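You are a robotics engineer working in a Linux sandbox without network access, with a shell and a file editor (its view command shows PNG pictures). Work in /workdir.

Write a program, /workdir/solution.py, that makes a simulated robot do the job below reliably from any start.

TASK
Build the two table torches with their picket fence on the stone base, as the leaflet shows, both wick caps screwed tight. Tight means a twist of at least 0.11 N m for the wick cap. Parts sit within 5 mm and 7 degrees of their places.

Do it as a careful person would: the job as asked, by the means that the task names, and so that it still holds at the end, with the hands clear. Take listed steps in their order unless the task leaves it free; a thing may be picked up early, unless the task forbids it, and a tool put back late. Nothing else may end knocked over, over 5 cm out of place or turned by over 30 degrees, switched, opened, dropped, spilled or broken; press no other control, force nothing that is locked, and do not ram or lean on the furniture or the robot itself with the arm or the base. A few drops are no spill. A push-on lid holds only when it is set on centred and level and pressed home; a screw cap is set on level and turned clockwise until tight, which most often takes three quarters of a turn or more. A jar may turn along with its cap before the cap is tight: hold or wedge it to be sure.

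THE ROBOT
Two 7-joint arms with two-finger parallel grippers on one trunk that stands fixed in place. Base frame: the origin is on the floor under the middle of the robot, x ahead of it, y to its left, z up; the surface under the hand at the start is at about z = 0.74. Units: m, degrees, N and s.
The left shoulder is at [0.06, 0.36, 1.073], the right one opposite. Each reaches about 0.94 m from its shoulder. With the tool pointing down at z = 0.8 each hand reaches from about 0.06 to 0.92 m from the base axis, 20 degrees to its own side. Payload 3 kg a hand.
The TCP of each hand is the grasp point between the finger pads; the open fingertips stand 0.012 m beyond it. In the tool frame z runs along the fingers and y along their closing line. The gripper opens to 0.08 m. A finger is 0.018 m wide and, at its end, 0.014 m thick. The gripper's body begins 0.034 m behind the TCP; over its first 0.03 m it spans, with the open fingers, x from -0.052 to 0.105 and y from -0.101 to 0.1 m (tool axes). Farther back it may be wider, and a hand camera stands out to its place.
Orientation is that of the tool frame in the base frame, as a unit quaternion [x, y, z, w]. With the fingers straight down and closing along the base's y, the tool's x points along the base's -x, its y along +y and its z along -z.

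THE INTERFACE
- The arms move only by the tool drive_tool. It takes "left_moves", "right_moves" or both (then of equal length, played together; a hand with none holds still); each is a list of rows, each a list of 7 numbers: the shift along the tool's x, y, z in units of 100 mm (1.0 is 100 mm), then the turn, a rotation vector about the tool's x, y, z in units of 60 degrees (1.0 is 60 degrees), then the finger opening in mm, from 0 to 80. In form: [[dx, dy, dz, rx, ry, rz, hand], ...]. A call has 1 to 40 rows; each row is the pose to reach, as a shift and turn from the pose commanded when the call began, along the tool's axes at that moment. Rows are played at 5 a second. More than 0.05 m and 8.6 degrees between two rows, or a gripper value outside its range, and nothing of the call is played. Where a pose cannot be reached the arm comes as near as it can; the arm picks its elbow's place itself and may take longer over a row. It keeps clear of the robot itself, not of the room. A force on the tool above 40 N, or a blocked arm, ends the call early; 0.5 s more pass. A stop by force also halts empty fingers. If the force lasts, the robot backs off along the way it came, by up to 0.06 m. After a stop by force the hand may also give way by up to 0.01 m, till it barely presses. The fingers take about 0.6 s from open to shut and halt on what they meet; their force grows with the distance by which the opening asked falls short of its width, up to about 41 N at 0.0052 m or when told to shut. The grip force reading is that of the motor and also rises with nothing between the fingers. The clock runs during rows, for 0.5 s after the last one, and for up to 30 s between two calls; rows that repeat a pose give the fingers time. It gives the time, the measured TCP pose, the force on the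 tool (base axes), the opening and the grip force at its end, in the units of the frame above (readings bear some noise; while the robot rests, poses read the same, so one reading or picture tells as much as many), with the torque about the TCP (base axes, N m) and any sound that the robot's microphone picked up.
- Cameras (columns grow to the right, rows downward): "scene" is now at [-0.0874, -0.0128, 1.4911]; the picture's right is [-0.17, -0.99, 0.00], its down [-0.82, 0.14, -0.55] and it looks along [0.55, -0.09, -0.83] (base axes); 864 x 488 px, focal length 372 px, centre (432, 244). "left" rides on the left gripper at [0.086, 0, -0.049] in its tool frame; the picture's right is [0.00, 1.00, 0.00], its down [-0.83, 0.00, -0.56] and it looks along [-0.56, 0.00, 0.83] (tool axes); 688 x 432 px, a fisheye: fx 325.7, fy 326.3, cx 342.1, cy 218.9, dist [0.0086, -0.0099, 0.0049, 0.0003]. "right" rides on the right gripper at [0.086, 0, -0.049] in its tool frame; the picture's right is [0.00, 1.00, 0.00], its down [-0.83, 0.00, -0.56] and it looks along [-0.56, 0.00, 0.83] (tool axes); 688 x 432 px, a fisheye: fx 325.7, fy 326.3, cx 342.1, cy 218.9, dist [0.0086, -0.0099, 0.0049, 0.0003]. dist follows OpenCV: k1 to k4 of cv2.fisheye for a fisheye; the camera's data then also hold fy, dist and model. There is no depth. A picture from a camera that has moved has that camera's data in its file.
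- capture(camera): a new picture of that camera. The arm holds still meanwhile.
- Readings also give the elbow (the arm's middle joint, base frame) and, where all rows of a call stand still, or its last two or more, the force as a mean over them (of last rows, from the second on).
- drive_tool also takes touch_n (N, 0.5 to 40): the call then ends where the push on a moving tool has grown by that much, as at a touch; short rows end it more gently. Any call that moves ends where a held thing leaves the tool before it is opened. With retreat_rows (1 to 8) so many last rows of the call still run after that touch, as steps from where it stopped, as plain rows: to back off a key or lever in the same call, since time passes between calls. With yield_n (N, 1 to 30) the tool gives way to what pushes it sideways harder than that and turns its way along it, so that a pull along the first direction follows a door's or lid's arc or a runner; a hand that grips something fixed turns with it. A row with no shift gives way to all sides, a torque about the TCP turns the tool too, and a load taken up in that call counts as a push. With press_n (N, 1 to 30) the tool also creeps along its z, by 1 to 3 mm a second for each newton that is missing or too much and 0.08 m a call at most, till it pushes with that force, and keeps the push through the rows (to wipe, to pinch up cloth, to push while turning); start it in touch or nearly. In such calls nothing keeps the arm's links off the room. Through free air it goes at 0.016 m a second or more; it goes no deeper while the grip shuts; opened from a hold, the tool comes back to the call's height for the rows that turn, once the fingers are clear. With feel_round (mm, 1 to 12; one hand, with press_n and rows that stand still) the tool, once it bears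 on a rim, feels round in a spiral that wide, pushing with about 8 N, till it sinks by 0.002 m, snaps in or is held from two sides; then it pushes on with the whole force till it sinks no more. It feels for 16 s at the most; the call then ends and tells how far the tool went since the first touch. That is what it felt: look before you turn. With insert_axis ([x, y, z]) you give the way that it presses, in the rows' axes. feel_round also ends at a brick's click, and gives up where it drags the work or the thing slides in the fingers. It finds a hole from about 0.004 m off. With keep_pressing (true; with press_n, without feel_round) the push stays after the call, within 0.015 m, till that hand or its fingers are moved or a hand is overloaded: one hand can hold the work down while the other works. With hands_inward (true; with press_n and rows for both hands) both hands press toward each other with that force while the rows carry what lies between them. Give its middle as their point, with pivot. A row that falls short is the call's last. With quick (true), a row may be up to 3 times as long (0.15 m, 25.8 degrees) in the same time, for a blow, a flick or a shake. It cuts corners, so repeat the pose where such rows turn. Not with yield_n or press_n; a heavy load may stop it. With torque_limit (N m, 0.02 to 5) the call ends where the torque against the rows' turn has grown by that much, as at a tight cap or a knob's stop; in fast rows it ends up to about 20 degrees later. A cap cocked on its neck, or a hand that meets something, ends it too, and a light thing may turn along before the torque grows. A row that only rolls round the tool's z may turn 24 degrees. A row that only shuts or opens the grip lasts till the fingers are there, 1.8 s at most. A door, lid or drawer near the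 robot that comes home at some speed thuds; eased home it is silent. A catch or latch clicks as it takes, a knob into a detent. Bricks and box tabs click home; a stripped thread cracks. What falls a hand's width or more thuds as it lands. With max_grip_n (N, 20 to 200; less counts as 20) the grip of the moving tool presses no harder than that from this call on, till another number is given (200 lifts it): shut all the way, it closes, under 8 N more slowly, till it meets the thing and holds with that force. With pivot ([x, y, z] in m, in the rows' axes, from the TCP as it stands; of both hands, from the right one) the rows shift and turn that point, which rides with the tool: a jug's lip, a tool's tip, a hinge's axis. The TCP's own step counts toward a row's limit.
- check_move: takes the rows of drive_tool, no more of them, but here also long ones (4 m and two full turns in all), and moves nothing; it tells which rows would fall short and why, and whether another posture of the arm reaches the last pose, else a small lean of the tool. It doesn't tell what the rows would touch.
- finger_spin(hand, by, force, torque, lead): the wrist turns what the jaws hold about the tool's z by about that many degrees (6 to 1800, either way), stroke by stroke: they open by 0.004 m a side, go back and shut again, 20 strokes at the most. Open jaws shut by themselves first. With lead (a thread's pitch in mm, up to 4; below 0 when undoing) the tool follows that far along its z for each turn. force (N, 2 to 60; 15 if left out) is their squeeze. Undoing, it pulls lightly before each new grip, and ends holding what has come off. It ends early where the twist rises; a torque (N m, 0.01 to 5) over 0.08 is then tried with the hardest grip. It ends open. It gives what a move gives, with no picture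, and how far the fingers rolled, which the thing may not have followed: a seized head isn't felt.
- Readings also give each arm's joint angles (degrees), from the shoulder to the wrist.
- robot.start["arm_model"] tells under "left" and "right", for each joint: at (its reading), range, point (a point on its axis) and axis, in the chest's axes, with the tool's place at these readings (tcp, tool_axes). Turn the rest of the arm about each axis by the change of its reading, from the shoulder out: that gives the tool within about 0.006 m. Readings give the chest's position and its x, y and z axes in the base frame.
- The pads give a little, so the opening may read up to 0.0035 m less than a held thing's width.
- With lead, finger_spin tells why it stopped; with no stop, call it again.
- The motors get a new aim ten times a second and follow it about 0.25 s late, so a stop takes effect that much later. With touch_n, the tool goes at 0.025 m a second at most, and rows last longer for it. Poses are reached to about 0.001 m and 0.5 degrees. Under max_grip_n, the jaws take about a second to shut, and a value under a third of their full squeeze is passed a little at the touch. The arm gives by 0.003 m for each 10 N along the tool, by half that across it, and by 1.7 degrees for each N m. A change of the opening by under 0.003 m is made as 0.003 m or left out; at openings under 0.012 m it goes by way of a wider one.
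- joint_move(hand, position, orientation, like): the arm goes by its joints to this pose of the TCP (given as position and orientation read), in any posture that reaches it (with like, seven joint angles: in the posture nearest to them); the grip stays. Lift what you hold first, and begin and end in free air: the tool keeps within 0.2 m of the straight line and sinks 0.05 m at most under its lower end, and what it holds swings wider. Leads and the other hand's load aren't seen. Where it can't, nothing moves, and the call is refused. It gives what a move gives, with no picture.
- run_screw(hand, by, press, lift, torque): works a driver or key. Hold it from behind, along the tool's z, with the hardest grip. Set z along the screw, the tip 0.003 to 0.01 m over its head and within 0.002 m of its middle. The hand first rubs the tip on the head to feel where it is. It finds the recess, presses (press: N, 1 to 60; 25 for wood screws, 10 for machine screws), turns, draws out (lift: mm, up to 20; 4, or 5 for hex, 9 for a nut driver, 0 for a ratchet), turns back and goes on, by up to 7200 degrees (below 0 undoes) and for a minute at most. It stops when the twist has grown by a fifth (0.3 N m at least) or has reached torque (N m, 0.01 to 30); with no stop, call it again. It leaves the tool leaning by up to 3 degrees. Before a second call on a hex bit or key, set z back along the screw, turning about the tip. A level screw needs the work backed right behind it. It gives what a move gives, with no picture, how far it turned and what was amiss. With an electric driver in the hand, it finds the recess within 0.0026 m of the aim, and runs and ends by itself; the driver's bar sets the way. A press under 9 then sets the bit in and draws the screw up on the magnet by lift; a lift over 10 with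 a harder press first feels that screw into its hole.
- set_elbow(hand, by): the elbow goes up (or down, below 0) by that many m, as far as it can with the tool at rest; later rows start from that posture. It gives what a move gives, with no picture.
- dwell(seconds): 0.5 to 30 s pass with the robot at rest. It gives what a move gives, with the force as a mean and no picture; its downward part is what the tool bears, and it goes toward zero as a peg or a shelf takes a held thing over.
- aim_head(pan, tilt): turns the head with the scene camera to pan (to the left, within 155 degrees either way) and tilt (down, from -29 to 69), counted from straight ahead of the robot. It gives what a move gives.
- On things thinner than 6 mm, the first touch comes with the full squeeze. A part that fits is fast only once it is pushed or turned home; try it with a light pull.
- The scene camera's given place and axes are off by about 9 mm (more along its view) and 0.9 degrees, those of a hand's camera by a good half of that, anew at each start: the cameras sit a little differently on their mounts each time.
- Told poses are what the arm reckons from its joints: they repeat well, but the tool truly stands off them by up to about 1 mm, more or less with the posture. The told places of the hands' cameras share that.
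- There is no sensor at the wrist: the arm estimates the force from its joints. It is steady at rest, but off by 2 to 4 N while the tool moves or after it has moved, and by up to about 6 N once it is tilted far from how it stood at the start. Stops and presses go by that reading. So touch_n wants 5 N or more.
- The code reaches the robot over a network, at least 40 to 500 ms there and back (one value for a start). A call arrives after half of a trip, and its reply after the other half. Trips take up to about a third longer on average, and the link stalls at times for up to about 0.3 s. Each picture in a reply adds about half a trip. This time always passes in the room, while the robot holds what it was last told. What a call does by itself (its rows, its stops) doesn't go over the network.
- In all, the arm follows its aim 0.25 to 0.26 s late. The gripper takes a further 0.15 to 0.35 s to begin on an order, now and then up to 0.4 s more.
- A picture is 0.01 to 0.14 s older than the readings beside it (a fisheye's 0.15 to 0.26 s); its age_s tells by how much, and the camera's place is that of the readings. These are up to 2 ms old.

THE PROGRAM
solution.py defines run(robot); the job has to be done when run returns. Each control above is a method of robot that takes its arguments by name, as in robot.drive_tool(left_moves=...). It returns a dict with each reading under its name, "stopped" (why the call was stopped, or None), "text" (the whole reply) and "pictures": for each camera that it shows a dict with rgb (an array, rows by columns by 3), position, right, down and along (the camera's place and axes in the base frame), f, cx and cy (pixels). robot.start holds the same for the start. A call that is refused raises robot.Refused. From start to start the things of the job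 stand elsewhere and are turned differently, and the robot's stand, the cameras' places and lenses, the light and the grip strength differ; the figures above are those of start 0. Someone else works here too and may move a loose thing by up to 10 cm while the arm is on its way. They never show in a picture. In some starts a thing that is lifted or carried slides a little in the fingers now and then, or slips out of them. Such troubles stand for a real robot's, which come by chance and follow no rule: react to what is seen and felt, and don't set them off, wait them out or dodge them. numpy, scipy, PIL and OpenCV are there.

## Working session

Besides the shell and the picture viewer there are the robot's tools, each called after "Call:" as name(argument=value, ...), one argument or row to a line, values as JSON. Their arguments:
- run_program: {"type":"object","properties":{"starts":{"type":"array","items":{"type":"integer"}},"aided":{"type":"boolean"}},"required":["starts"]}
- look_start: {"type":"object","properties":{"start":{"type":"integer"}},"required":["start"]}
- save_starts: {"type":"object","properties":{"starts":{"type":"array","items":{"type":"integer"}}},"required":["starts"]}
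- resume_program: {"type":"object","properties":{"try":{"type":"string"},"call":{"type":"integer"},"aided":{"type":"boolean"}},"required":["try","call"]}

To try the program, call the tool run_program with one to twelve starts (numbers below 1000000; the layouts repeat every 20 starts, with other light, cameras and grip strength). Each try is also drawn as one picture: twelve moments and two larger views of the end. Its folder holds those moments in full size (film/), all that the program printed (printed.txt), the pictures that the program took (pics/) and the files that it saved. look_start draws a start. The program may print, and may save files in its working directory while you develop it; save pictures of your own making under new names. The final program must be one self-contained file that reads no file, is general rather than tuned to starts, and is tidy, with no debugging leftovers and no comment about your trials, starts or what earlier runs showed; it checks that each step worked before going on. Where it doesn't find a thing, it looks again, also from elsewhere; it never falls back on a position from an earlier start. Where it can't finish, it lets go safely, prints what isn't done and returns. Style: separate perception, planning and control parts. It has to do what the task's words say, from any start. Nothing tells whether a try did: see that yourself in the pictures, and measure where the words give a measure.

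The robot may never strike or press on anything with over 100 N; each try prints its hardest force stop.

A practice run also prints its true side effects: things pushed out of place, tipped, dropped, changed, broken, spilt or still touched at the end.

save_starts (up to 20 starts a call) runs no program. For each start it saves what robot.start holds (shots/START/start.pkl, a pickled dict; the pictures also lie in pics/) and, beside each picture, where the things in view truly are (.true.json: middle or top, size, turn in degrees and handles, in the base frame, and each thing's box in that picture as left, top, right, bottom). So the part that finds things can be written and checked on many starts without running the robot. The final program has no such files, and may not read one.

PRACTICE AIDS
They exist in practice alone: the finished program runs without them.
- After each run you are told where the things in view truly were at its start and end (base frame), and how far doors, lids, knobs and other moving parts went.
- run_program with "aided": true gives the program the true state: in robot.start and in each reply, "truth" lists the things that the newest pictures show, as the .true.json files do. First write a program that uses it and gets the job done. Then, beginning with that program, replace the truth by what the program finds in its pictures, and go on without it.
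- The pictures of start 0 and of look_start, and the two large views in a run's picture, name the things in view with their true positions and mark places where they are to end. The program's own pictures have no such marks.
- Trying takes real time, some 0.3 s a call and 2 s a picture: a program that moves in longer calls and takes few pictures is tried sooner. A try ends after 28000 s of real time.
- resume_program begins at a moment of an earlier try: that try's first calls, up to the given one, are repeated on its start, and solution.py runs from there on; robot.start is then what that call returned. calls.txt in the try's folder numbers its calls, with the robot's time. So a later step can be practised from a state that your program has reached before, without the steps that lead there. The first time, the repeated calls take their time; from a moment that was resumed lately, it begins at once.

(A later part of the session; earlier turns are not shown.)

```bash
cd /workdir; cat src/65_plan.py
```

```text
SIDES = {"left": 1, "right": -1}
TRAVEL_Z = 1.055
TIGHTEST_GAP, ARM_DOUBT = 0.003, 0.005
# The hand's pitches for a standing part, for a fallen one, and for one that is on the stone or upside down.
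PITCHES = (0, 12, -12, 24, -24)
MORE_PITCHES = (*PITCHES, -36, -45)
ALL_PITCHES = (*MORE_PITCHES, 36, 45, -57, -69, -81)
# A hand that lies nearly level comes no closer to the table with its TCP.
LEVEL_HAND_Z = TABLE + 0.029
AROUND = range(0, 360, 15)
MOST_TRIES, HOPELESS = 120, 20
# How high a part may be carried to an open spot, and how far before the torches it passes once it is raised.
SKIMS, FRONT = (0.045, 0.075), 0.07
# How far a part is pushed where no hand gets round it, and how far the hand goes before it touches.
SHOVE, SHOVE_PLAY = 0.06, 0.012
SHUT, SHOVE_PITCHES = 0.001, (0, 24, -24, 48, -45)
# The holding hand takes the canister by its fingertips just over the basket, and slopes up a little,
# so that the fingers on the cap pass over its fingers and in front of its body.
HOLD_Z, HOLD_PITCH, HOLD_SHORT, HOLD_WAY = TABLE + 0.225, 94, 0.007, 0.065
SCREW_Z, STROKE = TABLE + 0.2495, 180
# Bearings at which a level hand can take a canister, each with a posture of the arm near it.
FROM_SIDE, FROM_FRONT = (20, 10, -10, 135, 100, 85, -150), (60, 42, -30, 95, -143, 43, -185)
HOLDS = ((90, FROM_SIDE), (75, FROM_SIDE), (12, FROM_FRONT), (4, FROM_FRONT))
# Where the left hand looks from: x and y from the stone, z, yaw and pitch. The right hand mirrors it.
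STATIONS = ((0, 0.35, 1.08, 0, -20), (-0.03, 0.35, 1.06, -70, 0), (-0.03, 0.10, 0.99, -80, 0),
            (-0.07, 0.04, 0.97, 0, 0), (-0.03, 0.04, 1.03, 55, 0))
MORE_STATIONS = ((-0.03, 0.30, 1.06, 35, 0), (-0.06, 0.20, 1.06, 0, 10), (0, 0.20, 1.08, -110, 0),
                 (0, 0.12, 1.08, 0, -20))


def park_stance(hand, stone):
    return Stance(np.array([min(stone[0] + 0.02, 0.55), stone[1] + 0.35 * SIDES[hand], 1.08]))


def survey_stances(hand, middle, stations, lowest):
    side = SIDES[hand]
    return [Stance(np.array([np.clip(middle[0] + x, 0.42, 0.66), middle[1] + side * y, max(z, lowest)]),
                   side * yaw, pitch) for x, y, z, yaw, pitch in stations]


def gap_cost(gap):
    return np.inf if gap < TIGHTEST_GAP else 4 * max(0.0, 1 - gap / 0.025) ** 2


def facing(hand, place, yaw, pitch):
    """A stance, with its yaw counted within the turn that the hand's wrist can make."""
    middle = -55 * SIDES[hand]
    return Stance(place, middle + wrapped(yaw - middle), pitch)


@dataclass(eq=False)
class Grasp:
    """A hand round a thing. Its yaw differs from the thing's heading by side, and by skew till the fingers shut."""
    hand: str
    thing: Thing
    stance: Stance
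    opening: float
    side: float
    skew: float
    tightness: float
    approach: "Way" = None


@dataclass
class Way:
    """A way through the air, with the joints at its end."""
    cost: float
    joints: np.ndarray = None
    stances: list = None


@dataclass
class Transfer:
    """How a hand takes a thing to where it is the goal."""
    grasp: Grasp
    goal: Thing
    release: Stance
    carry: list
    cost: float


@dataclass
class Screwing:
    """How one hand holds a canister, lying level, while the other turns its cap from above."""
    holder: str
    postures: list
    high: Stance
    ready: Stance
    hold: Stance
    turner: str
    grip: Stance


class Planner:
    """Chooses hands, grips and ways, by playing them through on the arms' kinematics."""

    def __init__(self, arms, world):
        self.world = world
        self.kinematics = {hand: arm.kinematics for hand, arm in arms.items()}
        self.park = {hand: arm.park for hand, arm in arms.items()}
        self.parked = {hand: arm.parked for hand, arm in arms.items()}

    def obstacles(self, hand, things):
        other = opposite(hand)
        gripper = [np.r_[self.park[other].place + (0, y, 0.07), 0.05] for y in (-0.06, 0, 0.06)]
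        balls = [self.world.room, self.kinematics[other].body(self.parked[other])[1], gripper]
        return Obstacles(np.concatenate(balls + [thing.balls() for thing in things]), self.world.sides)

    def play(self, hand, joints, stances, obstacles, boxes):
        """The cost of going through the stances, and the joints at their end."""
        postures = self.kinematics[hand].follow(joints, route(stances))
        return (np.inf, None) if postures is None else (self.cost(hand, postures, obstacles, boxes), postures[-1])

    def cost(self, hand, postures, obstacles, boxes):
        kinematics, gap = self.kinematics[hand], np.inf
        for joints in postures:
            tool, balls = kinematics.body(joints)
            gap = min(gap, obstacles.from_arm(balls) - ARM_DOUBT, obstacles.from_hand(tool, boxes))
        return gap_cost(gap) + max(0.0, 1 - kinematics.room(np.array(postures))[:, 6].min() / JOINT_MARGIN)

    def fly(self, hand, joints, start, ends, obstacles, boxes):
        """The better way from a stance to those in ends: straight, or round by the robot's side."""
        nearest = min(start.place[0], ends[0].place[0], self.world.stone.place[0] - 0.05)
        detour = [replace(stance, place=np.r_[nearest, stance.place[1:]]) for stance in (start, ends[0])]
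        best = Way(np.inf)
        for extra, via in ((0.0, []), (0.2, detour)):
            if best.cost > extra:
                cost, reached = self.play(hand, joints, [start, *via, *ends], obstacles, boxes)
                best = min(best, Way(cost + extra, reached, [*via, ends[0]]), key=lambda way: way.cost)
        return best

    def tightness(self, hand, stance, obstacles, boxes):
        """The cost of having the hand in a stance."""
        if not self.kinematics[hand].reaches(stance.at(TRAVEL_Z).frame):
            return np.inf
        return gap_cost(min(obstacles.from_hand(stance.raised(rise).frame, boxes) for rise in (0, 0.02)))

    def grasps(self, thing, others, count=None):
        """The ways for a hand to be round the thing, at so many of its grips. A fallen one may be taken askew."""
        found, itself = [], Obstacles(thing.balls(), self.world.sides)
        high = self.world.on_stone(thing) or lean_of(thing.frame) > UPSIDE_DOWN
        pitches = ALL_PITCHES if high else MORE_PITCHES if thing.fallen else PITCHES
        offsets = AROUND if thing.kind.round else (90, 270)
        for hand in SIDES:
            obstacles = self.obstacles(hand, others)
            for place, offset, pitch in product(thing.grips()[:count], offsets, pitches):
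                stance = facing(hand, place, thing.heading + offset, pitch)
                opening = round(thing.span(stance.frame) + 0.014, 3) if thing.fallen else thing.kind.opening
                tightness = self.tightness(hand, stance, obstacles, hand_boxes(opening)) if opening <= 0.08 else np.inf
                if tightness < np.inf and itself.from_hand(stance.frame, hand_boxes()) > TIGHTEST_GAP:
                    side = 180 * (90 < offset <= 270) if thing.fallen else offset
                    found.append(Grasp(hand, thing, stance, opening, side, abs(wrapped(offset - side)), tightness))
        return sorted(found, key=lambda grasp: grasp.tightness)

    def approach(self, grasp, obstacles):
        if grasp.approach is None:
            hand, stance, hover = grasp.hand, grasp.stance, grasp.stance.hover()
            dip = [hover.at(TRAVEL_Z), hover, stance.raised(0.015), stance, *stance.way_out(TRAVEL_Z)]
            boxes = hand_boxes(grasp.opening)
            grasp.approach = self.fly(hand, self.parked[hand], self.park[hand], dip, obstacles, boxes)
        return grasp.approach

    def pairs(self, grasps, goal, obstacles):
        """Each grasp with each release that suits it, and with the least cost and the awkwardness of the pair.

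        The hand pitches on the way by as much as a fallen thing is to be tipped up.
        """
        @cache
        def releases(hand, place, yaws, pitch):
            stances = [facing(hand, np.array(place), yaw, pitch) for yaw in yaws]
            return [(self.tightness(hand, stance, obstacles[hand], hand_boxes()), stance) for stance in stances]

        for grasp in grasps:
            hand, thing, first = grasp.hand, grasp.thing, grasp.stance
            tip = thing.fallen * round(lean_of(thing.frame) - lean_of(goal.frame), 1)
            if tip and grasp.skew > 15:
                continue
            x, y, z = apply(goal.frame @ np.linalg.inv(thing.frame), first.place)
            yaws = AROUND if thing.kind.round and (tip or not thing.fallen) else (goal.heading + grasp.side,)
            for tightness, last in releases(hand, (x, y, max(z, LEVEL_HAND_Z * (abs(tip) > 45))), yaws,
                                            first.pitch + (tip if grasp.side else -tip)):
                awkward = ((abs(first.pitch) + abs(last.pitch) - abs(tip) + grasp.skew) / 40
                           + (abs(first.yaw) + abs(last.yaw) + abs(last.yaw - first.yaw) / 2) / 400
                           + length(thing.place - self.park[hand].place))
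                yield grasp.tightness + tightness + awkward, awkward, grasp, last

    def transfer(self, grasps, goal, others):
        """The best way to take a thing to the goal by one of the grasps and past the other things, or None."""
        best, bound, tries = None, np.inf, Counter()
        obstacles = {hand: self.obstacles(hand, others) for hand in SIDES}
        for least, cost, grasp, release in sorted(self.pairs(grasps, goal, obstacles), key=lambda pair: pair[0]):
            if least >= bound - 0.1 or tries.total() >= MOST_TRIES:
                break
            hand = grasp.hand
            if tries[release] > 1 or (cost := cost + self.approach(grasp, obstacles[hand]).cost) >= bound:
                continue
            tries[release] += 1
            carry = self.fly(hand, grasp.approach.joints, grasp.approach.stances[-1], self.dip(release),
                             obstacles[hand], hand_boxes())
            if (cost := cost + carry.cost) >= bound:
                continue
            retreat = self.fly(hand, carry.joints, carry.stances[-1], [self.park[hand]],
                               obstacles[hand], hand_boxes(grasp.opening))
            if (cost := cost + retreat.cost) < bound:
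                best, bound = Transfer(grasp, goal, release, carry.stances, cost), cost
        return best

    def clearings(self, thing, others):
        """The spots near a part that lie more in the open and farther from the table's edge, the best one first."""
        spots = np.r_[[thing.middle[:2]], self.world.table[::23]]
        ways = length(spots - spots[0])
        gaps, inland = self.world.leeway(spots, others)
        merit = np.minimum(gaps, 0.1) + np.sqrt(np.minimum(inland, 0.2)) - ways / 4
        better = (merit > merit[0] + 0.015) & (ways < 0.18) & (spots[:, 0] < self.world.middle[0] + 0.01)
        return spots[better][np.argsort(-merit[better])]

    def careful_carry(self, plan, joints, others):
        """The plan's carry at the least height at which the hand and its load pass freely.

        A part that can roll is not raised near the table's edge, and keeps on the near side of the torches.
        """
        def through(way):
            """The joints at the end of a way that begins over the part, or None if it is not free."""
            lift = start.way_out(way[0].place[2])
            postures = self.kinematics[hand].follow(joints, route([start, *lift, *way[1:]]))
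            if postures and self.cost(hand, postures[-len(route(way)) - 1:], obstacles, boxes) < 0.3:
                return postures[-1]
            return None

        hand, thing, start, end = plan.grasp.hand, plan.grasp.thing, plan.grasp.stance, plan.carry[-1]
        obstacles, corners = self.obstacles(hand, others), thing.shape.corners
        load = thing.gripped(start.frame) @ placed((corners.max(axis=0) + corners.min(axis=0)) / 2)
        boxes = [*hand_boxes(thing.kind.width), (load, np.ptp(corners, axis=0) / 2)]
        over, lows, highs = [start.hover().at(start.place[2] + rise) for rise in SKIMS], [[]], [plan.carry]
        if thing.kind.round and self.world.on_stone(plan.goal):
            skims = ([low, low.shifted(np.r_[spot - thing.middle[:2], 0])]
                     for spot, low in product(self.clearings(thing, others), over))
            lows[:0] = islice((skim for skim in skims if through(skim) is not None), 1)
            if BASKET in dict(self.world.built.keys()):
                highs.insert(0, [end.shifted((-FRONT, 0, 0)), end])
        heights = [*np.arange(max(start.place[2], plan.release.place[2]) + 0.025, TRAVEL_Z, 0.015), TRAVEL_Z]
        for skim, high, height in product(lows, highs, heights):
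            way = [*skim, *(stance.at(height) for stance in ((skim or over)[-1], *high))]
            if (reached := through(way)) is not None:
                descent = [way[-1], *self.dip(plan.release)[1:]]
                if self.play(hand, reached, descent, obstacles, hand_boxes())[0] < plan.cost:
                    return way
        return plan.carry

    def to_seat(self, thing, y, others):
        """The best way for a part straight to its seat, or None."""
        if thing.fallen and thing.kind.most_tip:
            return None
        grasps = [grasp for grasp in self.grasps(thing, others, 1) if not (grasp.stance.steep and thing.kind.most_tip)]
        return self.transfer(grasps, Thing(thing.kind, self.world.seat(thing.kind, y)), others)

    def foresee(self, thing, y, others):
        """The cost of a part's way to its seat once the earlier parts are built in."""
        earlier = SEATS[:SEATS.index((thing.kind, y))]
        loose = [other for other in others if other.kind not in dict(earlier)]
        plan = self.to_seat(thing, y, loose + [Thing(kind, self.world.seat(kind, at)) for kind, at in earlier])
        return plan.cost if plan else HOPELESS

    def will_fit(self, thing, y, others):
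        return self.foresee(thing, y, others) < (5 if thing.fallen else 3.5)

    def choose(self, things, y):
        """The best way for one of two like parts to a seat, with an eye to the way left for the other; or None."""
        def both(plan):
            later = [(other, at) for other, at in product(things, TORCHES.values())
                     if other is not plan.grasp.thing and at < y]
            return plan.cost + sum(self.foresee(other, at, self.world.others(other)) for other, at in later)

        plans = [self.to_seat(thing, y, self.world.others(thing)) for thing in things]
        return min(filter(None, plans), key=both, default=None)

    def way_home(self, hand, joints, start):
        """How a hand gets from a stance to its park: the stances to fly by, or else the postures to swing through."""
        obstacles, boxes = self.obstacles(hand, self.world.others()), hand_boxes(0.08)
        way = self.fly(hand, joints, start, [self.park[hand]], obstacles, boxes)
        swing = np.linspace(joints, self.parked[hand], 25)
        if way.cost > 0.5 and way.cost > 0.5 + self.cost(hand, swing, obstacles, boxes):
            return [], swing[8::8]
        return (way.stances or [])[:-1], []

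    def spots(self, thing, others):
        """Free spots on the table: the best on the thing's side of the stone, then those on the other."""
        table = self.world.table[::23]
        elsewhere = thing.fallen | (length(table - thing.place[:2]) > 0.05)
        table = table[elsewhere & (np.abs(table - self.world.middle)[:, 1] < 0.42)]
        gaps, inland = self.world.leeway(table, others)
        merit = np.minimum(gaps, 0.12) + 0.3 * np.minimum(self.world.apart(table, [self.world.stone]), 0.14)
        merit += 0.3 * np.minimum(inland, 0.15) - 0.1 * length(table - thing.place[:2])
        same_side = (table[:, 1] > self.world.middle[1]) == (thing.place[1] > self.world.middle[1])
        for own in [True] * 7 + [False] * 4:
            spot = table[np.where(same_side == own, merit, -np.inf).argmax()]
            merit[length(table - spot) < 0.06] = -np.inf
            yield spot

    def is_free(self, thing, others):
        balls = thing.balls()
        room = self.world.room[self.world.room[:, 2] < TABLE + 0.1]
        return min(self.world.apart(balls, others).min(), cdist(balls[::5, :2], room[:, :2]).min(initial=1)) > 0.02

    def stand(self, thing, grasps, spot, turn, others):
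        """The ways to stand the thing at a spot; a cane stands on either end."""
        lean = lean_of(thing.frame)
        if thing.fallen and not thing.kind.most_tip:
            return []
        tips = (lean, lean - 180) if thing.kind is CANE and lean > 60 else (min(lean, thing.kind.most_tip),)
        return list(filter(None, (self.transfer(grasps, thing.set_on(spot, turn, tip), others) for tip in tips)))

    def ready(self, thing, y, others):
        """A way to stand a part on a spot from which it can be taken to its seat, or None.

        Failing that, a fallen part is laid on such a spot, turned so that the next grip can set it upright.
        """
        grasps, good, plans = self.grasps(thing, others), [], []
        obstacles = {hand: self.obstacles(hand, others) for hand in SIDES}
        if not any(self.approach(grasp, obstacles[grasp.hand]).cost < np.inf for grasp in grasps):
            return None
        for spot, turn in product(self.spots(thing, others), [0] if thing.kind.round else range(0, 360, 90)):
            there = thing.set_on(spot, turn).upright()
            if len(plans) < 3 and self.is_free(there, others) and self.will_fit(there, y, others):
                good.append(spot)
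                plans += self.stand(thing, grasps, spot, turn, others)
        if plans:
            return min(plans, key=lambda plan: plan.cost)
        for spot, turn in product(good if thing.fallen else (), range(0, 360, 45)):
            there = thing.set_on(spot, turn)
            if self.is_free(there, others) and (plan := self.transfer(grasps, there, others)):
                if self.will_fit(there, y, others) or self.stand(there, self.grasps(there, others), spot, 0, others):
                    return plan
        return None

    def shifts(self, thing, others):
        """The shifts that bring a part into more open space and meet nothing on the way, the best one first."""
        balls = np.concatenate([self.world.room, *(other.balls() for other in others)])
        low, table = KDTree(balls[balls[:, 2] < TABLE + 0.08, :2]), KDTree(self.world.table)
        everything, outline = KDTree(balls[:, :2]), thing.balls()[:, :2]

        def gap(points, shift):
            return points.query(outline + shift[:2])[0].min()

        def merit(shift):
            return min(gap(everything, shift), 0.08) - table.query((thing.middle + shift)[:2])[0] - 0.5 * shift[0]

        shifts = [apply(placed((0, 0, 0), thing.heading + turn), (SHOVE, 0, 0)) for turn in range(0, 360, 45)]
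        least = min(gap(low, np.zeros(3)), 0.01) - 0.002
        free = [shift for shift in shifts if all(gap(low, share * shift) > least for share in (0.25, 0.5, 0.75, 1))]
        return sorted((shift for shift in free if merit(shift) > merit(np.zeros(3))), key=merit, reverse=True)

    def behind(self, thing, shift):
        """The grasps in which shut fingers stand just behind a part that they are to push by this shift."""
        itself = Obstacles(thing.balls(), self.world.sides)
        middle = np.r_[thing.middle[:2], max(TABLE + LOWEST_GRIP, thing.fallen * itself.tops[0] - LOWEST_GRIP)]
        places = middle - np.outer(np.arange(0.03, 0.12, 0.01), shift / length(shift))
        for hand, yaw, pitch in product(SIDES, AROUND[::2], SHOVE_PITCHES):
            for stance in (facing(hand, place, yaw, pitch) for place in places):
                if itself.from_hand(stance.frame, hand_boxes(SHUT)) > 0.004:
                    yield Grasp(hand, thing, stance, SHUT, 0, 0, abs(pitch) / 40 + abs(stance.yaw) / 400)
                    break

    def shove(self, thing, others):
        """A way to push a part that is loose on the table into more open space: a grasp and its shift; or None."""
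        if self.world.on_stone(thing) or thing.kind is CANE and not thing.fallen:
            return None
        boxes = hand_boxes(SHUT)
        around = {hand: self.obstacles(hand, others) for hand in SIDES}
        with_it = {hand: self.obstacles(hand, [*others, thing]) for hand in SIDES}
        for shift in self.shifts(thing, others):
            shift = shift * (1 + SHOVE_PLAY / SHOVE)
            ways = {grasp: [grasp.stance, grasp.stance.shifted(shift)] for grasp in self.behind(thing, shift)}
            for grasp, way in ways.items():
                grasp.tightness += sum(self.tightness(grasp.hand, stance, around[grasp.hand], boxes) for stance in way)
            for grasp in sorted(ways, key=lambda grasp: grasp.tightness):
                if grasp.tightness < np.inf and self.approach(grasp, with_it[grasp.hand]).cost < np.inf:
                    way = [grasp.approach.stances[-1], grasp.stance.hover(), *ways[grasp]]
                    if self.play(grasp.hand, grasp.approach.joints, way, around[grasp.hand], boxes)[0] < np.inf:
                        return grasp, shift
        return None

    @staticmethod
    def dip(stance):
        above = stance.at(TRAVEL_Z)
        return [above, stance.raised(0.03), stance, above]

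    def screwing(self, place, others):
        """The best way to hold the canister at this place and turn its cap, or None."""
        best, least, body = None, np.inf, hand_boxes()
        for holder, (bearing, like) in product(SIDES, HOLDS):
            turner, yaw = opposite(holder), -SIDES[holder] * bearing
            kinematics, obstacles = self.kinematics[holder], self.obstacles(holder, others)
            ahead = placed((0, 0, 0), yaw)[:3, 0]
            hold, ready = (Stance(np.r_[place[:2], HOLD_Z] - short * ahead, yaw, HOLD_PITCH)
                           for short in (HOLD_SHORT, HOLD_SHORT + HOLD_WAY))
            high = ready.raised(0.16)
            postures = kinematics.follow(np.array(like, float), glide(kinematics.forward(like)[0], high.frame))
            if postures is None:
                continue
            swing = np.linspace(self.parked[holder], postures[-1], 25)
            grip = Stance(np.r_[place[:2], SCREW_Z], -SIDES[turner] * 30)
            stroke = replace(grip, yaw=grip.yaw - SIDES[turner] * STROKE)
            cost = (abs(bearing - 90) / 30 + self.cost(holder, swing, obstacles, body)
                    + self.play(holder, swing[-1], [high, ready, hold], obstacles, body)[0]
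                    + self.play(turner, self.parked[turner], [self.park[turner], grip.raised(0.045), grip, stroke],
                                self.obstacles(turner, others), body)[0])
            if cost < least:
                best, least = Screwing(holder, list(swing[::8]), high, ready, hold, turner, grip), cost
        return best


def opposite(hand):
    return "left" if hand == "right" else "right"
```

```bash
cd /workdir; cat src/80_job.py
```

```text
# ======================================================================== the job

ATTEMPTS, MOST_MOVES = 8, 4
LIFT_STEP, CARRY_STEP = 0.015, 0.03
HOLD_OPENING, TURN_OPENING, MOST_STROKES = 0.058, 0.043, 10
# A last short turn with a grip so light that the fingers slide on the cap before its thread is strained.
SNUG_GRIP, SNUG_TURN = 20, 18
# At this height the fingertips pass over a cap that is screwed down, and meet one that is not.
GAUGE_Z = TABLE + CAP_TIGHT + 0.0305
# How far a finished torch may lean, as measured at its cap.
MOST_OFF = 0.003
# Where a part is aimed, from the place that the pictures give, when it keeps catching on the rim.
AIMS = ((0, 0), (0, 0), (0.0015, 0), (-0.0015, 0), (0, 0.0015), (0, -0.0015), (0.003, 0), (-0.003, 0))


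@dataclass
class Load:
    """A thing in a hand: its frame from the tool, the stance in which it was picked, and the plan for it."""
    arm: Arm
    thing: Thing
    grip: np.ndarray
    origin: Stance
    plan: Transfer

    @property
    def foot(self):
        """The height of its lowest point over the table."""
        return Thing(self.thing.kind, self.arm.frame @ self.grip).lowest

    def measure(self, views):
        """Corrects the grip by the views; tells whether they show the thing in the fingers."""
        fit = locate(self.thing.shape, self.grip, views, HELD, in_hand=True)
        if fit.support >= LEAST_SUPPORT:
            self.grip = fit.frame
        return fit.support >= LEAST_SUPPORT

    def tool(self, frame, height):
        """The tool's frame that has the thing upright over a frame, with its foot at a height over the table."""
        yaw = yaw_of(self.arm.frame @ self.grip if self.thing.kind.round else frame)
        return placed([*frame[:2, 3], TABLE + height], yaw) @ np.linalg.inv(self.grip)


class Job:
    def __init__(self, robot):
        self.robot, self.world = robot, World()
        self.arms = {hand: Arm(robot, hand) for hand in SIDES}
        self.scenes = [View(robot.start["pictures"]["scene"])]
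        self.planner, self.load, self.seat = None, None, None

    def steps(self):
        """The leaflet's steps in their order, each a name and an action."""
        steps = []
        for kind, seats in PARTS.items():
            for torch, y in seats.items():
                steps.append((f"fit the {torch} {kind.name}", partial(self.fit, kind, y)))
                if kind is CAP:
                    steps.append((f"tighten the {torch} cap", partial(self.tighten, y)))
        return steps

    def work(self):
        """Does the steps, each again after trouble, and gives the names of those that are not done."""
        steps, failures, surveyed = self.steps(), 0, False
        while steps and failures < ATTEMPTS:
            try:
                if not surveyed:
                    self.clear_hands()
                    self.survey()
                    self.make_room()
                    surveyed = True
                steps[0][1]()
                steps, failures = steps[1:], 0
            except Trouble as trouble:
                print(f"Trying to {steps[0][0]}: {trouble}.")
                failures, surveyed = failures + 1, False
        with suppress(Trouble):
            self.clear_hands()
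        return [name for name, _ in steps]

    # ---------------------------------------------------------------- looking round

    def get_ready(self):
        """Finds the stone with the head's camera and parks the hands on both sides of it."""
        world = self.world
        for head in ((0, 55), (20, 50), (-20, 50), (0, 40), None):
            if world.spot_stone(self.scenes[-1:]):
                break
            if head is None:
                raise Trouble("the stone is not to be seen")
            self.scenes.append(look_ahead(self.robot, head))
        world.measure(world.stone, self.scenes[-1:], SPOTTED_STONE)
        world.middle = world.stone.place[:2].copy()
        for hand, arm in self.arms.items():
            arm.set_park(park_stance(hand, world.middle))
        self.planner = Planner(self.arms, world)
        for arm in self.arms.values():
            arm.go_park()
        self.scenes.append(look_ahead(self.robot))

    def tour(self, arm, stations):
        views = []
        for stance in survey_stances(arm.hand, self.world.middle, stations, TRAVEL_Z if self.world.built else 0):
            arm.fly(stance)
            views.append(arm.look())
        arm.go_park()
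        return views

    def survey(self):
        """Looks over the whole table with both hands, and from more sides if a part is not found."""
        world = self.world
        if self.planner is None:
            self.get_ready()
        world.loose = []
        tours = {arm: self.tour(arm, STATIONS) for arm in self.arms.values()}
        views = sum(tours.values(), [])
        for arm in tours:
            if arm.mount is None and world.spot_stone(views):
                arm.mount = world.calibrate(tours[arm])
        if not world.find_stone(views):
            raise Trouble("the stone is not to be seen")
        world.find_parts(views)
        if any(map(world.missing, PARTS)):
            more = [view for arm in tours for view in self.tour(arm, MORE_STATIONS)]
            views += more
            world.find_parts(views)
            if self.seat and self.seat not in world.built:
                world.find_seated(views, *self.seat)
        world.map_room(views, self.scenes)
        for arm in tours:
            arm.sides = world.sides

    def make_room(self):
        """Moves the parts that are on the stone, that have fallen, or that the torches would put out of reach."""
        world = self.world
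        for thing in list(world.loose):
            y = world.due(thing)
            near = world.apart(thing.middle[None], [world.stone])[0] < 0.12 and thing.kind not in (CANE, FENCE)
            if self.seat and thing.kind is self.seat[0] and world.on_stone(thing):
                if y == self.seat[1] and world.sits(thing, y):
                    world.loose.remove(thing)
                    world.built[self.seat] = thing
            elif world.on_stone(thing):
                self.make_ready(thing, y)
            elif (thing.fallen or near) and not self.planner.will_fit(thing, y, world.others(thing)):
                self.make_ready(thing, y)

    # ---------------------------------------------------------------- moving parts

    def fit(self, kind, y):
        """Takes a part of this kind and puts it on its seat at y along the stone."""
        if (kind, y) in self.world.built:
            return
        self.seat = kind, y
        plan = self.way_to_seat(kind, y)
        self.pick(plan)
        self.insert(y)
        load = self.let_go()
        self.check_seat(load, y)
        self.world.built[kind, y] = load.thing
        self.withdraw(load.arm)

    def way_to_seat(self, kind, y):
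        """The best way for a part of this kind to its seat, if need be after moving it or its neighbours."""
        world, moved = self.world, set()
        for _ in range(MOST_MOVES):
            things = [thing for thing in world.loose if thing.kind is kind]
            if not things:
                raise Trouble(f"no {kind.name} is to be seen")
            things = list(filter(world.on_stone, things)) or things
            if plan := self.planner.choose(things, y):
                return plan
            if not (any(self.make_ready(thing, y) for thing in things) or self.move_neighbour(things, 0.11, moved)
                    or any(self.shove(thing) for thing in things) or self.move_neighbour(things, 0.2, moved)):
                break
        raise Trouble(f"there is no clear way for the {kind.name}")

    def move_neighbour(self, things, within, moved):
        """Moves the nearest other part that is not yet among the moved ones; tells whether there was one."""
        world = self.world
        gaps = {other: world.apart(other.middle[None], things)[0] for other in world.loose
                if other.kind is not things[0].kind and other not in moved}
        for other in sorted(gaps, key=gaps.get):
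            if gaps[other] < within and self.make_ready(other, world.due(other)):
                moved.add(other)
                return True
        return False

    def make_ready(self, thing, y):
        """Moves a part to a spot that is better for taking it to its seat; tells whether there was a way."""
        plan = self.planner.ready(thing, y, self.world.others(thing))
        if plan is None:
            return False
        self.pick(plan)
        self.set_down(plan.release)
        thing.frame = (plan.goal if 60 < lean_of(plan.goal.frame) < UPSIDE_DOWN else plan.goal.upright()).frame
        self.world.loose.append(thing)
        self.withdraw(self.arms[plan.grasp.hand])
        return True

    def shove(self, thing):
        """Pushes a part out of a tight place with shut fingers; tells whether there was a way."""
        plan = self.planner.shove(thing, self.world.others(thing))
        if plan is None:
            return False
        grasp, shift = plan
        arm, start = self.arms[grasp.hand], self.reach(grasp, steps=(0.005,))
        arm.feel((start.shifted(shift).frame, 0.003))
        arm.feel((start.frame, 0.005), (start.hover().frame, 0.005))
        arm.set_fingers(thing.kind.opening)
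        self.withdraw(arm)
        self.survey()
        return True

    def reach(self, grasp, steps):
        """Brings a hand to a thing, with a new look at it before each leg; gives the stance that the hand has then."""
        arm, thing, stance = self.arms[grasp.hand], grasp.thing, grasp.stance
        arm.opening = grasp.opening
        arm.fly(*grasp.approach.stances, stance.hover())
        for step in steps:
            before, short = Thing(thing.kind, thing.frame), arm.frame[:3, 3] - stance.place
            if not self.world.measure(thing, [arm.look()], STANDING):
                raise Trouble(f"the {thing.kind.name} is no longer where it was")
            stance = replace(stance, place=apply(thing.frame @ np.linalg.inv(before.frame), stance.place),
                             yaw=stance.yaw + wrapped(thing.heading - before.heading))
            if arm.feel((placed(short) @ stance.frame, step), (stance.frame, step)):
                raise Trouble(f"the hand met something on its way to the {thing.kind.name}")
        return stance

    def pick(self, plan):
        """Takes the thing and carries it to over its goal."""
        arm, thing, world = self.arms[plan.grasp.hand], plan.grasp.thing, self.world
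        stance = self.reach(plan.grasp, steps=(0.005, 0.002))
        world.loose.remove(thing)
        plan.carry = self.planner.careful_carry(plan, arm.joints, world.others())
        self.take(arm, thing, stance, plan, plan.carry[0].place[2])
        arm.move(route([arm.stance, *plan.carry], arm.frame, CARRY_STEP))
        if not arm.loaded:
            raise Trouble(f"the {thing.kind.name} has slipped out of the fingers")

    def take(self, arm, thing, origin, plan, height):
        """Shuts the fingers on the thing between them and lifts it to a height."""
        arm.grasp(thing.kind, square=not thing.fallen)
        self.load = Load(arm, thing, thing.gripped(arm.frame), origin, plan)
        arm.move(route([arm.stance, *arm.stance.way_out(height)], arm.frame, LIFT_STEP))

    def sight(self, y):
        """Looks at the held part and its seat from two places; gives the frame where it goes in."""
        world, load = self.world, self.load
        arm, kind, steep = load.arm, load.thing.kind, load.plan.release.steep
        for _ in range(2):
            above = load.tool(world.mouth(kind, y), kind.entry + (0.06 if steep else 0.025))
            views = []
            for frame in (self.sidestep(arm, above, 0.04 if kind.round else 0.07), above):
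                arm.slide(frame, 0.025)
                views.append(arm.look())
            if not arm.loaded or not load.measure(views):
                raise Trouble(f"the {kind.name} is not seen in the fingers")
            for view in views:
                view.hiders.append((kind.shape, view.tool @ load.grip))
            before = world.stone.place.copy()
            if not (steep or world.find_stone(views)):
                raise Trouble("the stone is no longer where it was")
            if length(world.stone.place - before) < 0.01:
                break
            arm.fly(arm.stance.at(TRAVEL_Z))
        if not all(world.measure(bearer, views, BUILT) for bearer in world.bearers(kind, y)):
            raise Trouble(f"the seat for the {kind.name} is not seen clearly")
        return world.mouth(kind, y)

    def insert(self, y):
        """Lowers the held part until it rests on its seat."""
        load = self.load
        arm, kind = load.arm, load.thing.kind
        for aim in AIMS:
            mouth = placed([*aim, 0]) @ self.sight(y)
            arm.slide(load.tool(mouth, kind.entry + 0.006))
            inside, near = max(kind.entry - 0.006, kind.seat), min(kind.entry - 0.006, kind.seat + 0.006)
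            arm.feel((load.tool(mouth, inside), 0.0015), (load.tool(mouth, max(near, kind.seat)), 0.005),
                     (load.tool(mouth, kind.seat - 0.004), 0.0015))
            if load.foot < kind.seat + 0.006:
                return
            arm.lift(kind.entry + 0.025 - load.foot, 0.006)
        raise Trouble(f"the {kind.name} does not go onto its seat")

    def let_go(self):
        """Opens the fingers and lifts them off the thing."""
        load, self.load = self.load, None
        load.thing.frame = load.arm.frame @ load.grip
        load.arm.set_fingers(load.plan.grasp.opening)
        load.arm.lift(0.045, 0.008)
        return load

    def check_seat(self, load, y):
        """Looks whether a part sits in its place, and takes it off again if it sits badly."""
        arm, thing, seat = load.arm, load.thing, self.world.seat(load.thing.kind, y)
        above, views = arm.frame, []
        for frame in (None, self.sidestep(arm, placed(0.02 * UP) @ above, 0.04)):
            if frame is not None:
                arm.slide(frame, 0.025)
            views.append(arm.look())
            thing.frame = placed([*(above @ load.grip)[:2, 3], seat[2, 3]], yaw_of(thing.frame))
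            seen = self.world.measure(thing, views, PLACED)
            if seen and self.world.sits(thing, y):
                return
        if not seen:
            raise Trouble(f"the {thing.kind.name} is not seen on its seat")
        grasp = replace(arm.stance, place=apply(thing.frame, thing.kind.grip))
        arm.slide(grasp.raised(0.045).frame)
        arm.feel((grasp.frame, 0.003))
        self.take(arm, thing, load.origin, load.plan, load.plan.carry[-1].place[2])
        raise Trouble(f"the {thing.kind.name} sat badly")

    @staticmethod
    def sidestep(arm, frame, by):
        """A frame beside the given one for a second view: toward the shoulder, and back if the camera is on top."""
        toward = np.sign(frame[:3, 1] @ (arm.kinematics.points[0] - frame[:3, 3]))
        return frame @ placed((0, by * toward, -0.09 * (frame[2, 0] > 0.5)))

    def withdraw(self, arm):
        """Takes a hand straight up, and then to its park."""
        arm.fly(arm.stance.at(max(TRAVEL_Z, arm.frame[2, 3])))
        via, postures = self.planner.way_home(arm.hand, arm.joints, arm.stance) if self.world.sides else ((), ())
        arm.swing(postures)
        arm.go_park(*via)

    def set_down(self, stance):
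        """Lowers the held thing until it touches, to where the hand has this stance at most, and lets go."""
        self.load.arm.feel((stance.raised(0.012).frame, 0.005), (stance.raised(-0.002).frame, 0.0015))
        self.let_go()

    def clear_hands(self):
        """Puts back what is held, and parks the hands."""
        load = self.load
        if load and load.arm.loaded:
            arm, way = load.arm, load.plan.carry
            height = max(way[-1].place[2], arm.frame[2, 3])
            back = [stance.at(height) for stance in (arm.stance, *way[-2::-1])]
            with suppress(Trouble):
                arm.fly(*back, *load.origin.way_out(height)[::-1])
            self.set_down(arm.stance.at(load.origin.place[2]))
        self.load = None
        for arm in self.arms.values():
            if arm.park and length(arm.frame[:3, 3] - arm.park.place) > 0.01:
                arm.set_fingers(arm.width + 0.02 if arm.loaded else arm.opening)
                self.withdraw(arm)

    # ---------------------------------------------------------------- screwing

    def tighten(self, y):
        """Holds a canister with one hand and screws its cap tight with the other, and leaves the torch upright."""
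        world = self.world
        cap, seat = world.built[CAP, y], world.seat(CAP, y)[:3, 3]
        plan = self.planner.screwing(seat, world.others())
        if plan is None:
            raise Trouble("there is no clear way to hold the canister")
        holder, turner = self.arms[plan.holder], self.arms[plan.turner]
        holder.set_fingers(HOLD_OPENING)
        holder.swing(plan.postures[1:])
        try:
            for again in range(MOST_MOVES):
                self.hold(holder, plan, cap.place)
                cap.frame = placed([*seat[:2], cap.place[2]])
                if not again:
                    self.turn(turner, cap, plan.grip)
                self.unhand(holder, plan)
                if not world.measure(cap, [turner.look()], BUILT):
                    raise Trouble("the cap is not seen clearly")
                if length((cap.place - seat)[:2]) < MOST_OFF:
                    return
            raise Trouble("the torch does not stay upright")
        finally:
            turner.go_park(turner.stance.at(max(TRAVEL_Z, turner.frame[2, 3])))
            self.unhand(holder, plan)
            holder.slide(plan.high.frame, 0.03)
            holder.swing(plan.postures[-2::-1])

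    @staticmethod
    def hold(arm, plan, axis):
        """Takes the canister, whose axis is at the given point, and holds its torch upright."""
        lean = placed([*(axis - plan.grip.place)[:2], 0])
        arm.slide(lean @ plan.ready.frame, 0.03)
        if arm.feel((lean @ plan.hold.frame, 0.005)):
            raise Trouble("the hand met something on its way to the canister")
        arm.grasp(CANISTER)
        arm.slide(plan.hold.frame, 0.002)

    @staticmethod
    def unhand(arm, plan):
        arm.set_fingers(HOLD_OPENING)
        arm.slide(plan.ready.frame, 0.01)

    def turn(self, arm, cap, grip):
        """Screws the cap down till it is tight, and feels whether it has come all the way down."""
        arm.opening = TURN_OPENING
        arm.fly(grip.raised(0.05))
        if not self.world.measure(cap, [arm.look()], PLACED):
            raise Trouble("the cap is not seen clearly")
        grip = replace(grip, place=np.r_[cap.place[:2], SCREW_Z])
        if arm.feel((grip.raised(0.045).frame, 0.005), (grip.frame, 0.005)):
            raise Trouble("the hand met something on its way to the cap")
        for _ in range(MOST_STROKES):
            tight = arm.screw()
            arm.opening = TURN_OPENING
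            arm.fly(replace(grip, place=np.r_[arm.frame[:2, 3], SCREW_Z]))
            if tight:
                break
        else:
            raise Trouble("the cap does not get tight")
        arm.set_fingers(0, force=SNUG_GRIP)
        if abs(arm.width - CAP.width) > 0.003:
            raise Trouble("the fingers did not close on the cap")
        arm.move(glide(arm.frame, arm.frame @ placed((0, 0, 0), SNUG_TURN), turn=3))
        arm.set_fingers(TURN_OPENING)
        arm.slide(arm.stance.at(GAUGE_Z).frame, 0.004)
        arm.set_fingers(CAP.width - 0.008)
        down = arm.width < CAP.width - 0.005
        arm.set_fingers(TURN_OPENING)
        if not down:
            raise Trouble("the cap is not screwed down")
        cap.frame = placed([*arm.frame[:2, 3], TABLE + CAP_TIGHT])
        arm.lift(0.04)


def run(robot):
    undone = Job(robot).work()
    print("Not done: " + ", ".join(undone) + "." if undone else "Both torches are built and their caps are tight.")
```

```bash
cd /workdir; cat src/60_body.py src/70_control.py
```

```text
# ======================================================================== planning

DOWN = np.diag([-1.0, 1.0, -1.0])
STEP, TURN = 0.047, 8.2
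JOINT_MARGIN, JOINT_STEP = 8, 4
ELBOW_RADIUS = 0.12


@dataclass(frozen=True, eq=False)
class Stance:
    """A pose of the tool. The camera looks toward yaw, and pitch tips the fingers that way."""
    place: np.ndarray
    yaw: float = 0.0
    pitch: float = 0.0

    @cached_property
    def frame(self):
        frame = placed(self.place, self.yaw)
        frame[:3, :3] = frame[:3, :3] @ Rotation.from_euler("y", -self.pitch, degrees=True).as_matrix() @ DOWN
        return frame

    @staticmethod
    def of(frame, near):
        """The stance of a tool's frame, with its yaw counted to lie near the given one."""
        yaw = near + wrapped(np.degrees(np.arctan2(-frame[0, 1], frame[1, 1])) - near)
        ahead, _, up = placed((0, 0, 0), -yaw)[:3, :3] @ frame[:3, 2]
        return Stance(frame[:3, 3].copy(), yaw, np.degrees(np.arctan2(ahead, -up)))

    @property
    def steep(self):
        return abs(self.pitch) > 30

    def at(self, height):
        return replace(self, place=np.r_[self.place[:2], height])

    def raised(self, rise):
        return self.at(self.place[2] + rise)

    def shifted(self, shift):
        return replace(self, place=self.place + shift)

    def hover(self):
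        """Where the hand looks at a thing before it comes round it in this stance."""
        back = self.shifted(-0.06 * (abs(self.pitch) > 20) * self.frame[:3, 2])
        return back.at(max(self.place[2] + 0.085, TABLE + 0.12))

    def way_out(self, height):
        """The stances through which a thing that is taken in this one is lifted to a height."""
        free = self.raised(0.02 if self.steep else 0.04)
        backward = [free, self.hover().at(free.place[2] + 0.005)] if abs(self.pitch) > 20 else []
        return [*backward, self.hover().at(height)]


def glide(start, end, step=STEP, turn=TURN):
    """Frames on the straight way from one frame to another, without the first."""
    shift = end[:3, 3] - start[:3, 3]
    twist = Rotation.from_matrix(start[:3, :3].T @ end[:3, :3]).as_rotvec()
    count = int(np.ceil(max(length(shift) / step, np.degrees(length(twist)) / turn, 1e-6)))
    shares = np.arange(1, count + 1)[:, None] / count
    frames = np.tile(start, (count, 1, 1))
    frames[:, :3, 3] += shares * shift
    frames[:, :3, :3] = start[:3, :3] @ Rotation.from_rotvec(shares * twist).as_matrix()
    return list(frames)


def route(stances, start=None, step=STEP):
    """Frames on the way through the stances, turning the way their yaws count."""
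    frames = [stances[0].frame if start is None else start]
    for a, b in zip(stances, stances[1:]):
        legs = max(1, int(np.ceil(abs(b.yaw - a.yaw) / 90)))
        for share in np.arange(1, legs + 1) / legs:
            mix = [x + share * (y - x) for x, y in ((a.place, b.place), (a.yaw, b.yaw), (a.pitch, b.pitch))]
            frames += glide(frames[-1], Stance(*mix).frame, step)
    return frames[1:]


@cache
def hand_boxes(opening=None):
    """The hand as boxes in the tool's frame, each a frame and half sizes; with an opening, the fingers too."""
    spans = [((-0.033, 0.033), (-0.102, 0.102), (-0.130, -0.034)),
             ((-0.052, 0.000), (-0.018, 0.018), (-0.105, -0.034)),
             ((-0.046, 0.046), (-0.085, 0.085), (-0.160, -0.100)),
             ((0.000, 0.110), (-0.023, 0.023), (-0.115, -0.063))]
    for side in (-1, 1) if opening else ():
        inner = side * (opening / 2 + 0.002)
        spans += [((-0.009, 0.009), (inner, inner + side * 0.016), (-0.012, 0.0135)),
                  ((-0.011, 0.011), (inner, inner + side * 0.028), (-0.036, -0.012))]
    camera = nudge(np.array([0.0925, 0, -0.0585, 0, np.radians(-34), 0]))
    return [(placed(np.mean(span, axis=1)), np.ptp(span, axis=1) / 2) for span in spans] + [
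        (camera, np.array([0.022, 0.022, 0.012]))]


class Kinematics:
    """One arm's joints, and how they follow the tool: by the least change at each step."""

    def __init__(self, start, hand):
        model = start["arm_model"][hand]
        chest, origin = np.array(start["chest axes"]).T, np.array(start["chest position"])
        self.rest, self.range = np.array(model["at"]), np.array(model["range"])
        self.points = np.array(model["point"]) @ chest.T + origin
        self.axes = np.array(model["axis"]) @ chest.T
        self.axes /= length(self.axes)[:, None]
        self.crosses = np.cross(np.eye(3), self.axes[:, None])
        self.tool = placed(chest @ model["tcp"] + origin)
        self.tool[:3, :3] = Rotation.from_matrix(chest @ np.array(model["tool_axes"]).T).as_matrix()

    def forward(self, joints):
        """The tool's frame, and a point and the axis of each joint."""
        angles = np.radians(joints - self.rest)[:, None, None]
        turns = np.eye(3) + np.sin(angles) * self.crosses + (1 - np.cos(angles)) * self.crosses @ self.crosses
        links = np.tile(np.eye(4), (7, 1, 1))
        links[:, :3, :3] = turns
        links[:, :3, 3] = self.points - np.einsum("nij,nj->ni", turns, self.points)
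        for i in range(1, 7):
            links[i] = links[i - 1] @ links[i]
        points = np.einsum("nij,nj->ni", links[:, :3, :3], self.points) + links[:, :3, 3]
        return links[6] @ self.tool, points, np.einsum("nij,nj->ni", links[:, :3, :3], self.axes)

    def track(self, joints, frames):
        """The joints at each of the frames, as far as the arm gets without a lurch."""
        low, high = self.range.T
        for frame in frames:
            free = np.ones((7, 1))
            for _ in range(9):
                tool, points, axes = self.forward(joints)
                turn = frame[:3, :3] @ tool[:3, :3].T
                miss = np.r_[frame[:3, 3] - tool[:3, 3], (turn - turn.T)[[2, 0, 1], [1, 2, 0]] / 2]
                if length(miss) < 0.002:
                    break
                rates = free * np.c_[np.cross(axes, tool[:3, 3] - points), axes]
                change = np.degrees(rates @ np.linalg.solve(rates.T @ rates + 1e-5 * np.eye(6), miss))
                joints = joints + change / max(1, np.abs(change[:6]).max() / JOINT_STEP)
                if not low[6] <= joints[6] <= high[6]:
                    joints[6], free[6] = np.clip(joints[6], low[6], high[6]), 0
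            if length(miss) >= 0.002 or self.room(joints)[:6].min() < JOINT_MARGIN or joints[3] < 45:
                return
            yield joints

    def follow(self, joints, frames):
        """The joints at each of the frames, or None where the arm would not get through them."""
        postures = list(self.track(joints, frames))
        return postures if len(postures) == len(frames) else None

    def room(self, joints):
        return np.minimum(joints - self.range[:, 0], self.range[:, 1] - joints)

    def steps_within(self, joints, frames, sides):
        """Through how many of the frames the elbow keeps off the walls at these sides."""
        for count, posture in enumerate(self.track(joints, frames)):
            if not sides[0] + ELBOW_RADIUS < self.forward(posture)[1][3, 1] < sides[1] - ELBOW_RADIUS:
                return count
        return len(frames)

    def reaches(self, frame):
        """A quick test that the pose is not too far from the shoulder."""
        along = frame[:3, 2]
        flange = frame[:3, 3] - 0.207 * along - self.points[0]
        return np.hypot(flange @ along, length(np.cross(flange, along)) - 0.088) < 0.71

    def body(self, joints):
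        """The tool's frame, and the arm from the elbow to the flange as balls (x, y, z, radius)."""
        tool, points, axes = self.forward(joints)
        elbow, wrist = points[3], points[4]
        balls = [np.r_[elbow + share * (wrist - elbow), radius]
                 for share, radius in ((0.3, 0.08), (0.55, 0.085), (0.8, 0.08), (1, 0.06))]
        for side in (-1, 1):
            balls += [np.r_[elbow + side * 0.06 * axes[3], 0.06], np.r_[wrist + side * 0.08 * axes[5], 0.05]]
        balls += [np.r_[apply(tool, (0, 0, -back)), 0.048] for back in (0.17, 0.21, 0.25)]
        return tool, np.array(balls)


class Obstacles:
    """What the robot keeps clear of: balls (x, y, z, radius), the table and the walls at its sides."""

    def __init__(self, balls, sides):
        self.balls, self.sides = balls[np.argsort(-balls[:, 2] - balls[:, 3])], sides
        self.tops = self.balls[:, 2] + self.balls[:, 3]

    def from_hand(self, frame, boxes):
        near = self.balls[length(self.balls[:, :3] - frame[:3, 3]) - self.balls[:, 3] < 0.21]
        gaps = [0.1]
        for box, half in boxes:
            box = frame @ box
            extent = np.abs(box[:3, :3]) @ half
            gaps += [box[1, 3] - extent[1] - self.sides[0], self.sides[1] - box[1, 3] - extent[1],
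                     (box[2, 3] - extent[2] - TABLE) * (2 if half.max() > 0.02 else 5)]
            if len(near):
                outside = np.abs((near[:, :3] - box[:3, 3]) @ box[:3, :3]) - half
                gaps.append((length(np.maximum(outside, 0)) - near[:, 3]).min())
        return min(gaps)

    def from_arm(self, balls):
        lowest = (balls[:, 2] - balls[:, 3]).min()
        high = self.balls[:np.count_nonzero(self.tops > lowest - 0.03)]
        return min((balls[:, 1] - balls[:, 3] - self.sides[0]).min(), (self.sides[1] - balls[:, 1] - balls[:, 3]).min(),
                   (cdist(balls[:, :3], high[:, :3]) - balls[:, 3:] - high[:, 3]).min(initial=lowest - TABLE))


# ======================================================================== control

TOUCH = 6
FULL_GRIP = 200
# The fingers press with their whole force when they are asked for this much less than a thing's width.
SQUEEZE = 0.007
PARKED_LIKE = np.array([-25.0, -15, 25, 135, 5, 60, 0])


class Arm:
    """Moves one arm, and takes pictures with its camera."""

    def __init__(self, robot, hand):
        self.robot, self.hand, self.reading = robot, hand, robot.start
        self.kinematics = Kinematics(robot.start, hand)
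        self.opening, self.mount = self.width, None
        self.park, self.parked, self.sides = None, None, (-np.inf, np.inf)

    @property
    def frame(self):
        frame = placed(self.reading[f"{self.hand}_position"])
        frame[:3, :3] = Rotation.from_quat(self.reading[f"{self.hand}_orientation"]).as_matrix()
        return frame

    @property
    def joints(self):
        return np.array(self.reading[f"{self.hand}_joint angles"])

    @property
    def width(self):
        return self.reading[f"{self.hand}_width"]

    @property
    def stance(self):
        joints = self.joints
        stance = Stance.of(self.frame, SIDES[self.hand] * (joints[6] - joints[0] - joints[2]))
        return facing(self.hand, stance.place, stance.yaw, stance.pitch) if abs(stance.pitch) > 70 else stance

    def call(self, control, **arguments):
        """Gives an order to the robot; tells why it was stopped, or None."""
        try:
            self.reading = getattr(self.robot, control)(**arguments)
        except self.robot.Refused as refusal:
            raise Trouble(f"the robot refused {control}: {refusal}") from refusal
        if "left the tool" in (self.reading["stopped"] or ""):
            self.opening += 0.02
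        return self.reading["stopped"]

    def row(self, frame):
        step = np.linalg.inv(self.frame) @ frame
        turn = Rotation.from_matrix(step[:3, :3]).as_rotvec(degrees=True)
        return [*(10 * step[:3, 3]).tolist(), *(turn / 60).tolist(), min(80.0, 1000 * self.opening)]

    def free_rows(self, frames):
        """How many of the frames can be run now. An elbow that would swing out to a wall is raised first."""
        if self.kinematics.steps_within(self.joints, frames, self.sides) < min(3, len(frames)):
            self.call("set_elbow", hand=self.hand, by=0.15)
        return max(3, self.kinematics.steps_within(self.joints, frames, self.sides))

    def drive(self, frames, **options):
        """Takes the tool through the frames and lets it settle; tells why it was stopped, or None."""
        frames = [*frames, frames[-1], frames[-1]]
        while frames:
            frames[:1], rows = glide(self.frame, frames[0]), []
            most = self.free_rows(frames[:40])
            while frames and len(rows) < most and (not rows or length(rows[-1][3:6]) < 2.5):
                last = frames.pop(0)
                rows.append(self.row(last))
            stopped = self.call("drive_tool", **{f"{self.hand}_moves": rows}, **options)
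            if stopped:
                return stopped
            if len(glide(self.frame, last, 0.008, 4)) > 1:
                raise Trouble(f"the {self.hand} arm fell short")
        return None

    def move(self, frames, **options):
        stopped = self.drive(frames, **options)
        if stopped:
            raise Trouble(stopped)

    def fly(self, *stances):
        self.move(route([self.stance, *stances], self.frame))

    def slide(self, frame, step=0.015):
        self.move(glide(self.frame, frame, step, 4))

    def lift(self, rise, step=0.015):
        self.slide(placed(rise * UP) @ self.frame, step)

    def feel(self, *legs):
        """Goes gently along legs, each a frame and a step; tells whether it ended at a touch.

        The force is read from the joints, so only a touch that comes twice at one place counts.
        """
        frames, touched = [self.frame], None
        for frame, step in legs:
            frames += glide(frames[-1], frame, step, 1)
        while len(frames) > 1 and (stopped := self.drive(frames[1:], touch_n=TOUCH)):
            if "as much as was asked" not in stopped:
                raise Trouble(stopped)
            here = self.frame[:3, 3]
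            if touched is not None and length(here - touched) < 0.004:
                return True
            touched, frames = here, frames[length(np.array(frames)[:, :3, 3] - here).argmin():]
        return False

    def set_fingers(self, opening, force=FULL_GRIP):
        self.opening = opening
        self.move([self.frame], max_grip_n=force)

    @property
    def loaded(self):
        return self.width - self.opening > 0.0018

    def grasp(self, kind, square=True):
        """Shuts the fingers on a part of this kind; its width is known if they take it square."""
        self.set_fingers(max(0.0, kind.width - SQUEEZE) * square)
        if not self.loaded or square and abs(self.width - kind.width) > 0.005:
            raise Trouble(f"the fingers did not close on the {kind.name}")

    def swing(self, postures):
        """Goes through the postures by the joints."""
        for joints in postures:
            frame = self.kinematics.forward(joints)[0]
            stopped = self.call("joint_move", hand=self.hand, position=frame[:3, 3].tolist(), like=joints.tolist(),
                                orientation=Rotation.from_matrix(frame[:3, :3]).as_quat().tolist())
            if stopped:
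                raise Trouble(stopped)

    def set_park(self, stance):
        self.park = stance
        way = glide(self.kinematics.forward(PARKED_LIKE)[0], stance.frame)
        self.parked = self.kinematics.follow(PARKED_LIKE, way)[-1]

    def go_park(self, *via):
        """Goes out of the way, into a posture that keeps the elbow off the wall."""
        self.fly(*via, self.park)
        if np.abs(self.joints - self.parked).max() > 7:
            self.swing([self.parked])

    def look(self):
        picture = self.robot.capture(camera=self.hand)["pictures"][self.hand]
        view = View(picture, self.frame, [(fingers_shape(round(self.width, 3)), self.frame)])
        if self.mount is not None:
            view.correct(self.mount)
        return view

    def screw(self):
        """Turns a cap down by a stroke; tells whether the twist rose as at a tight cap."""
        self.call("finger_spin", hand=self.hand, by=STROKE, force=20, torque=0.15, lead=2.5)
        self.opening = self.width
        return "twist at the wrist rose" in self.reading["text"]


def look_ahead(robot, head=None):
    """A view of the scene camera, with the head first turned to a pan and tilt if they are given."""
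    if head:
        robot.aim_head(pan=head[0], tilt=head[1])
    return View(robot.capture(camera="scene")["pictures"]["scene"])
```

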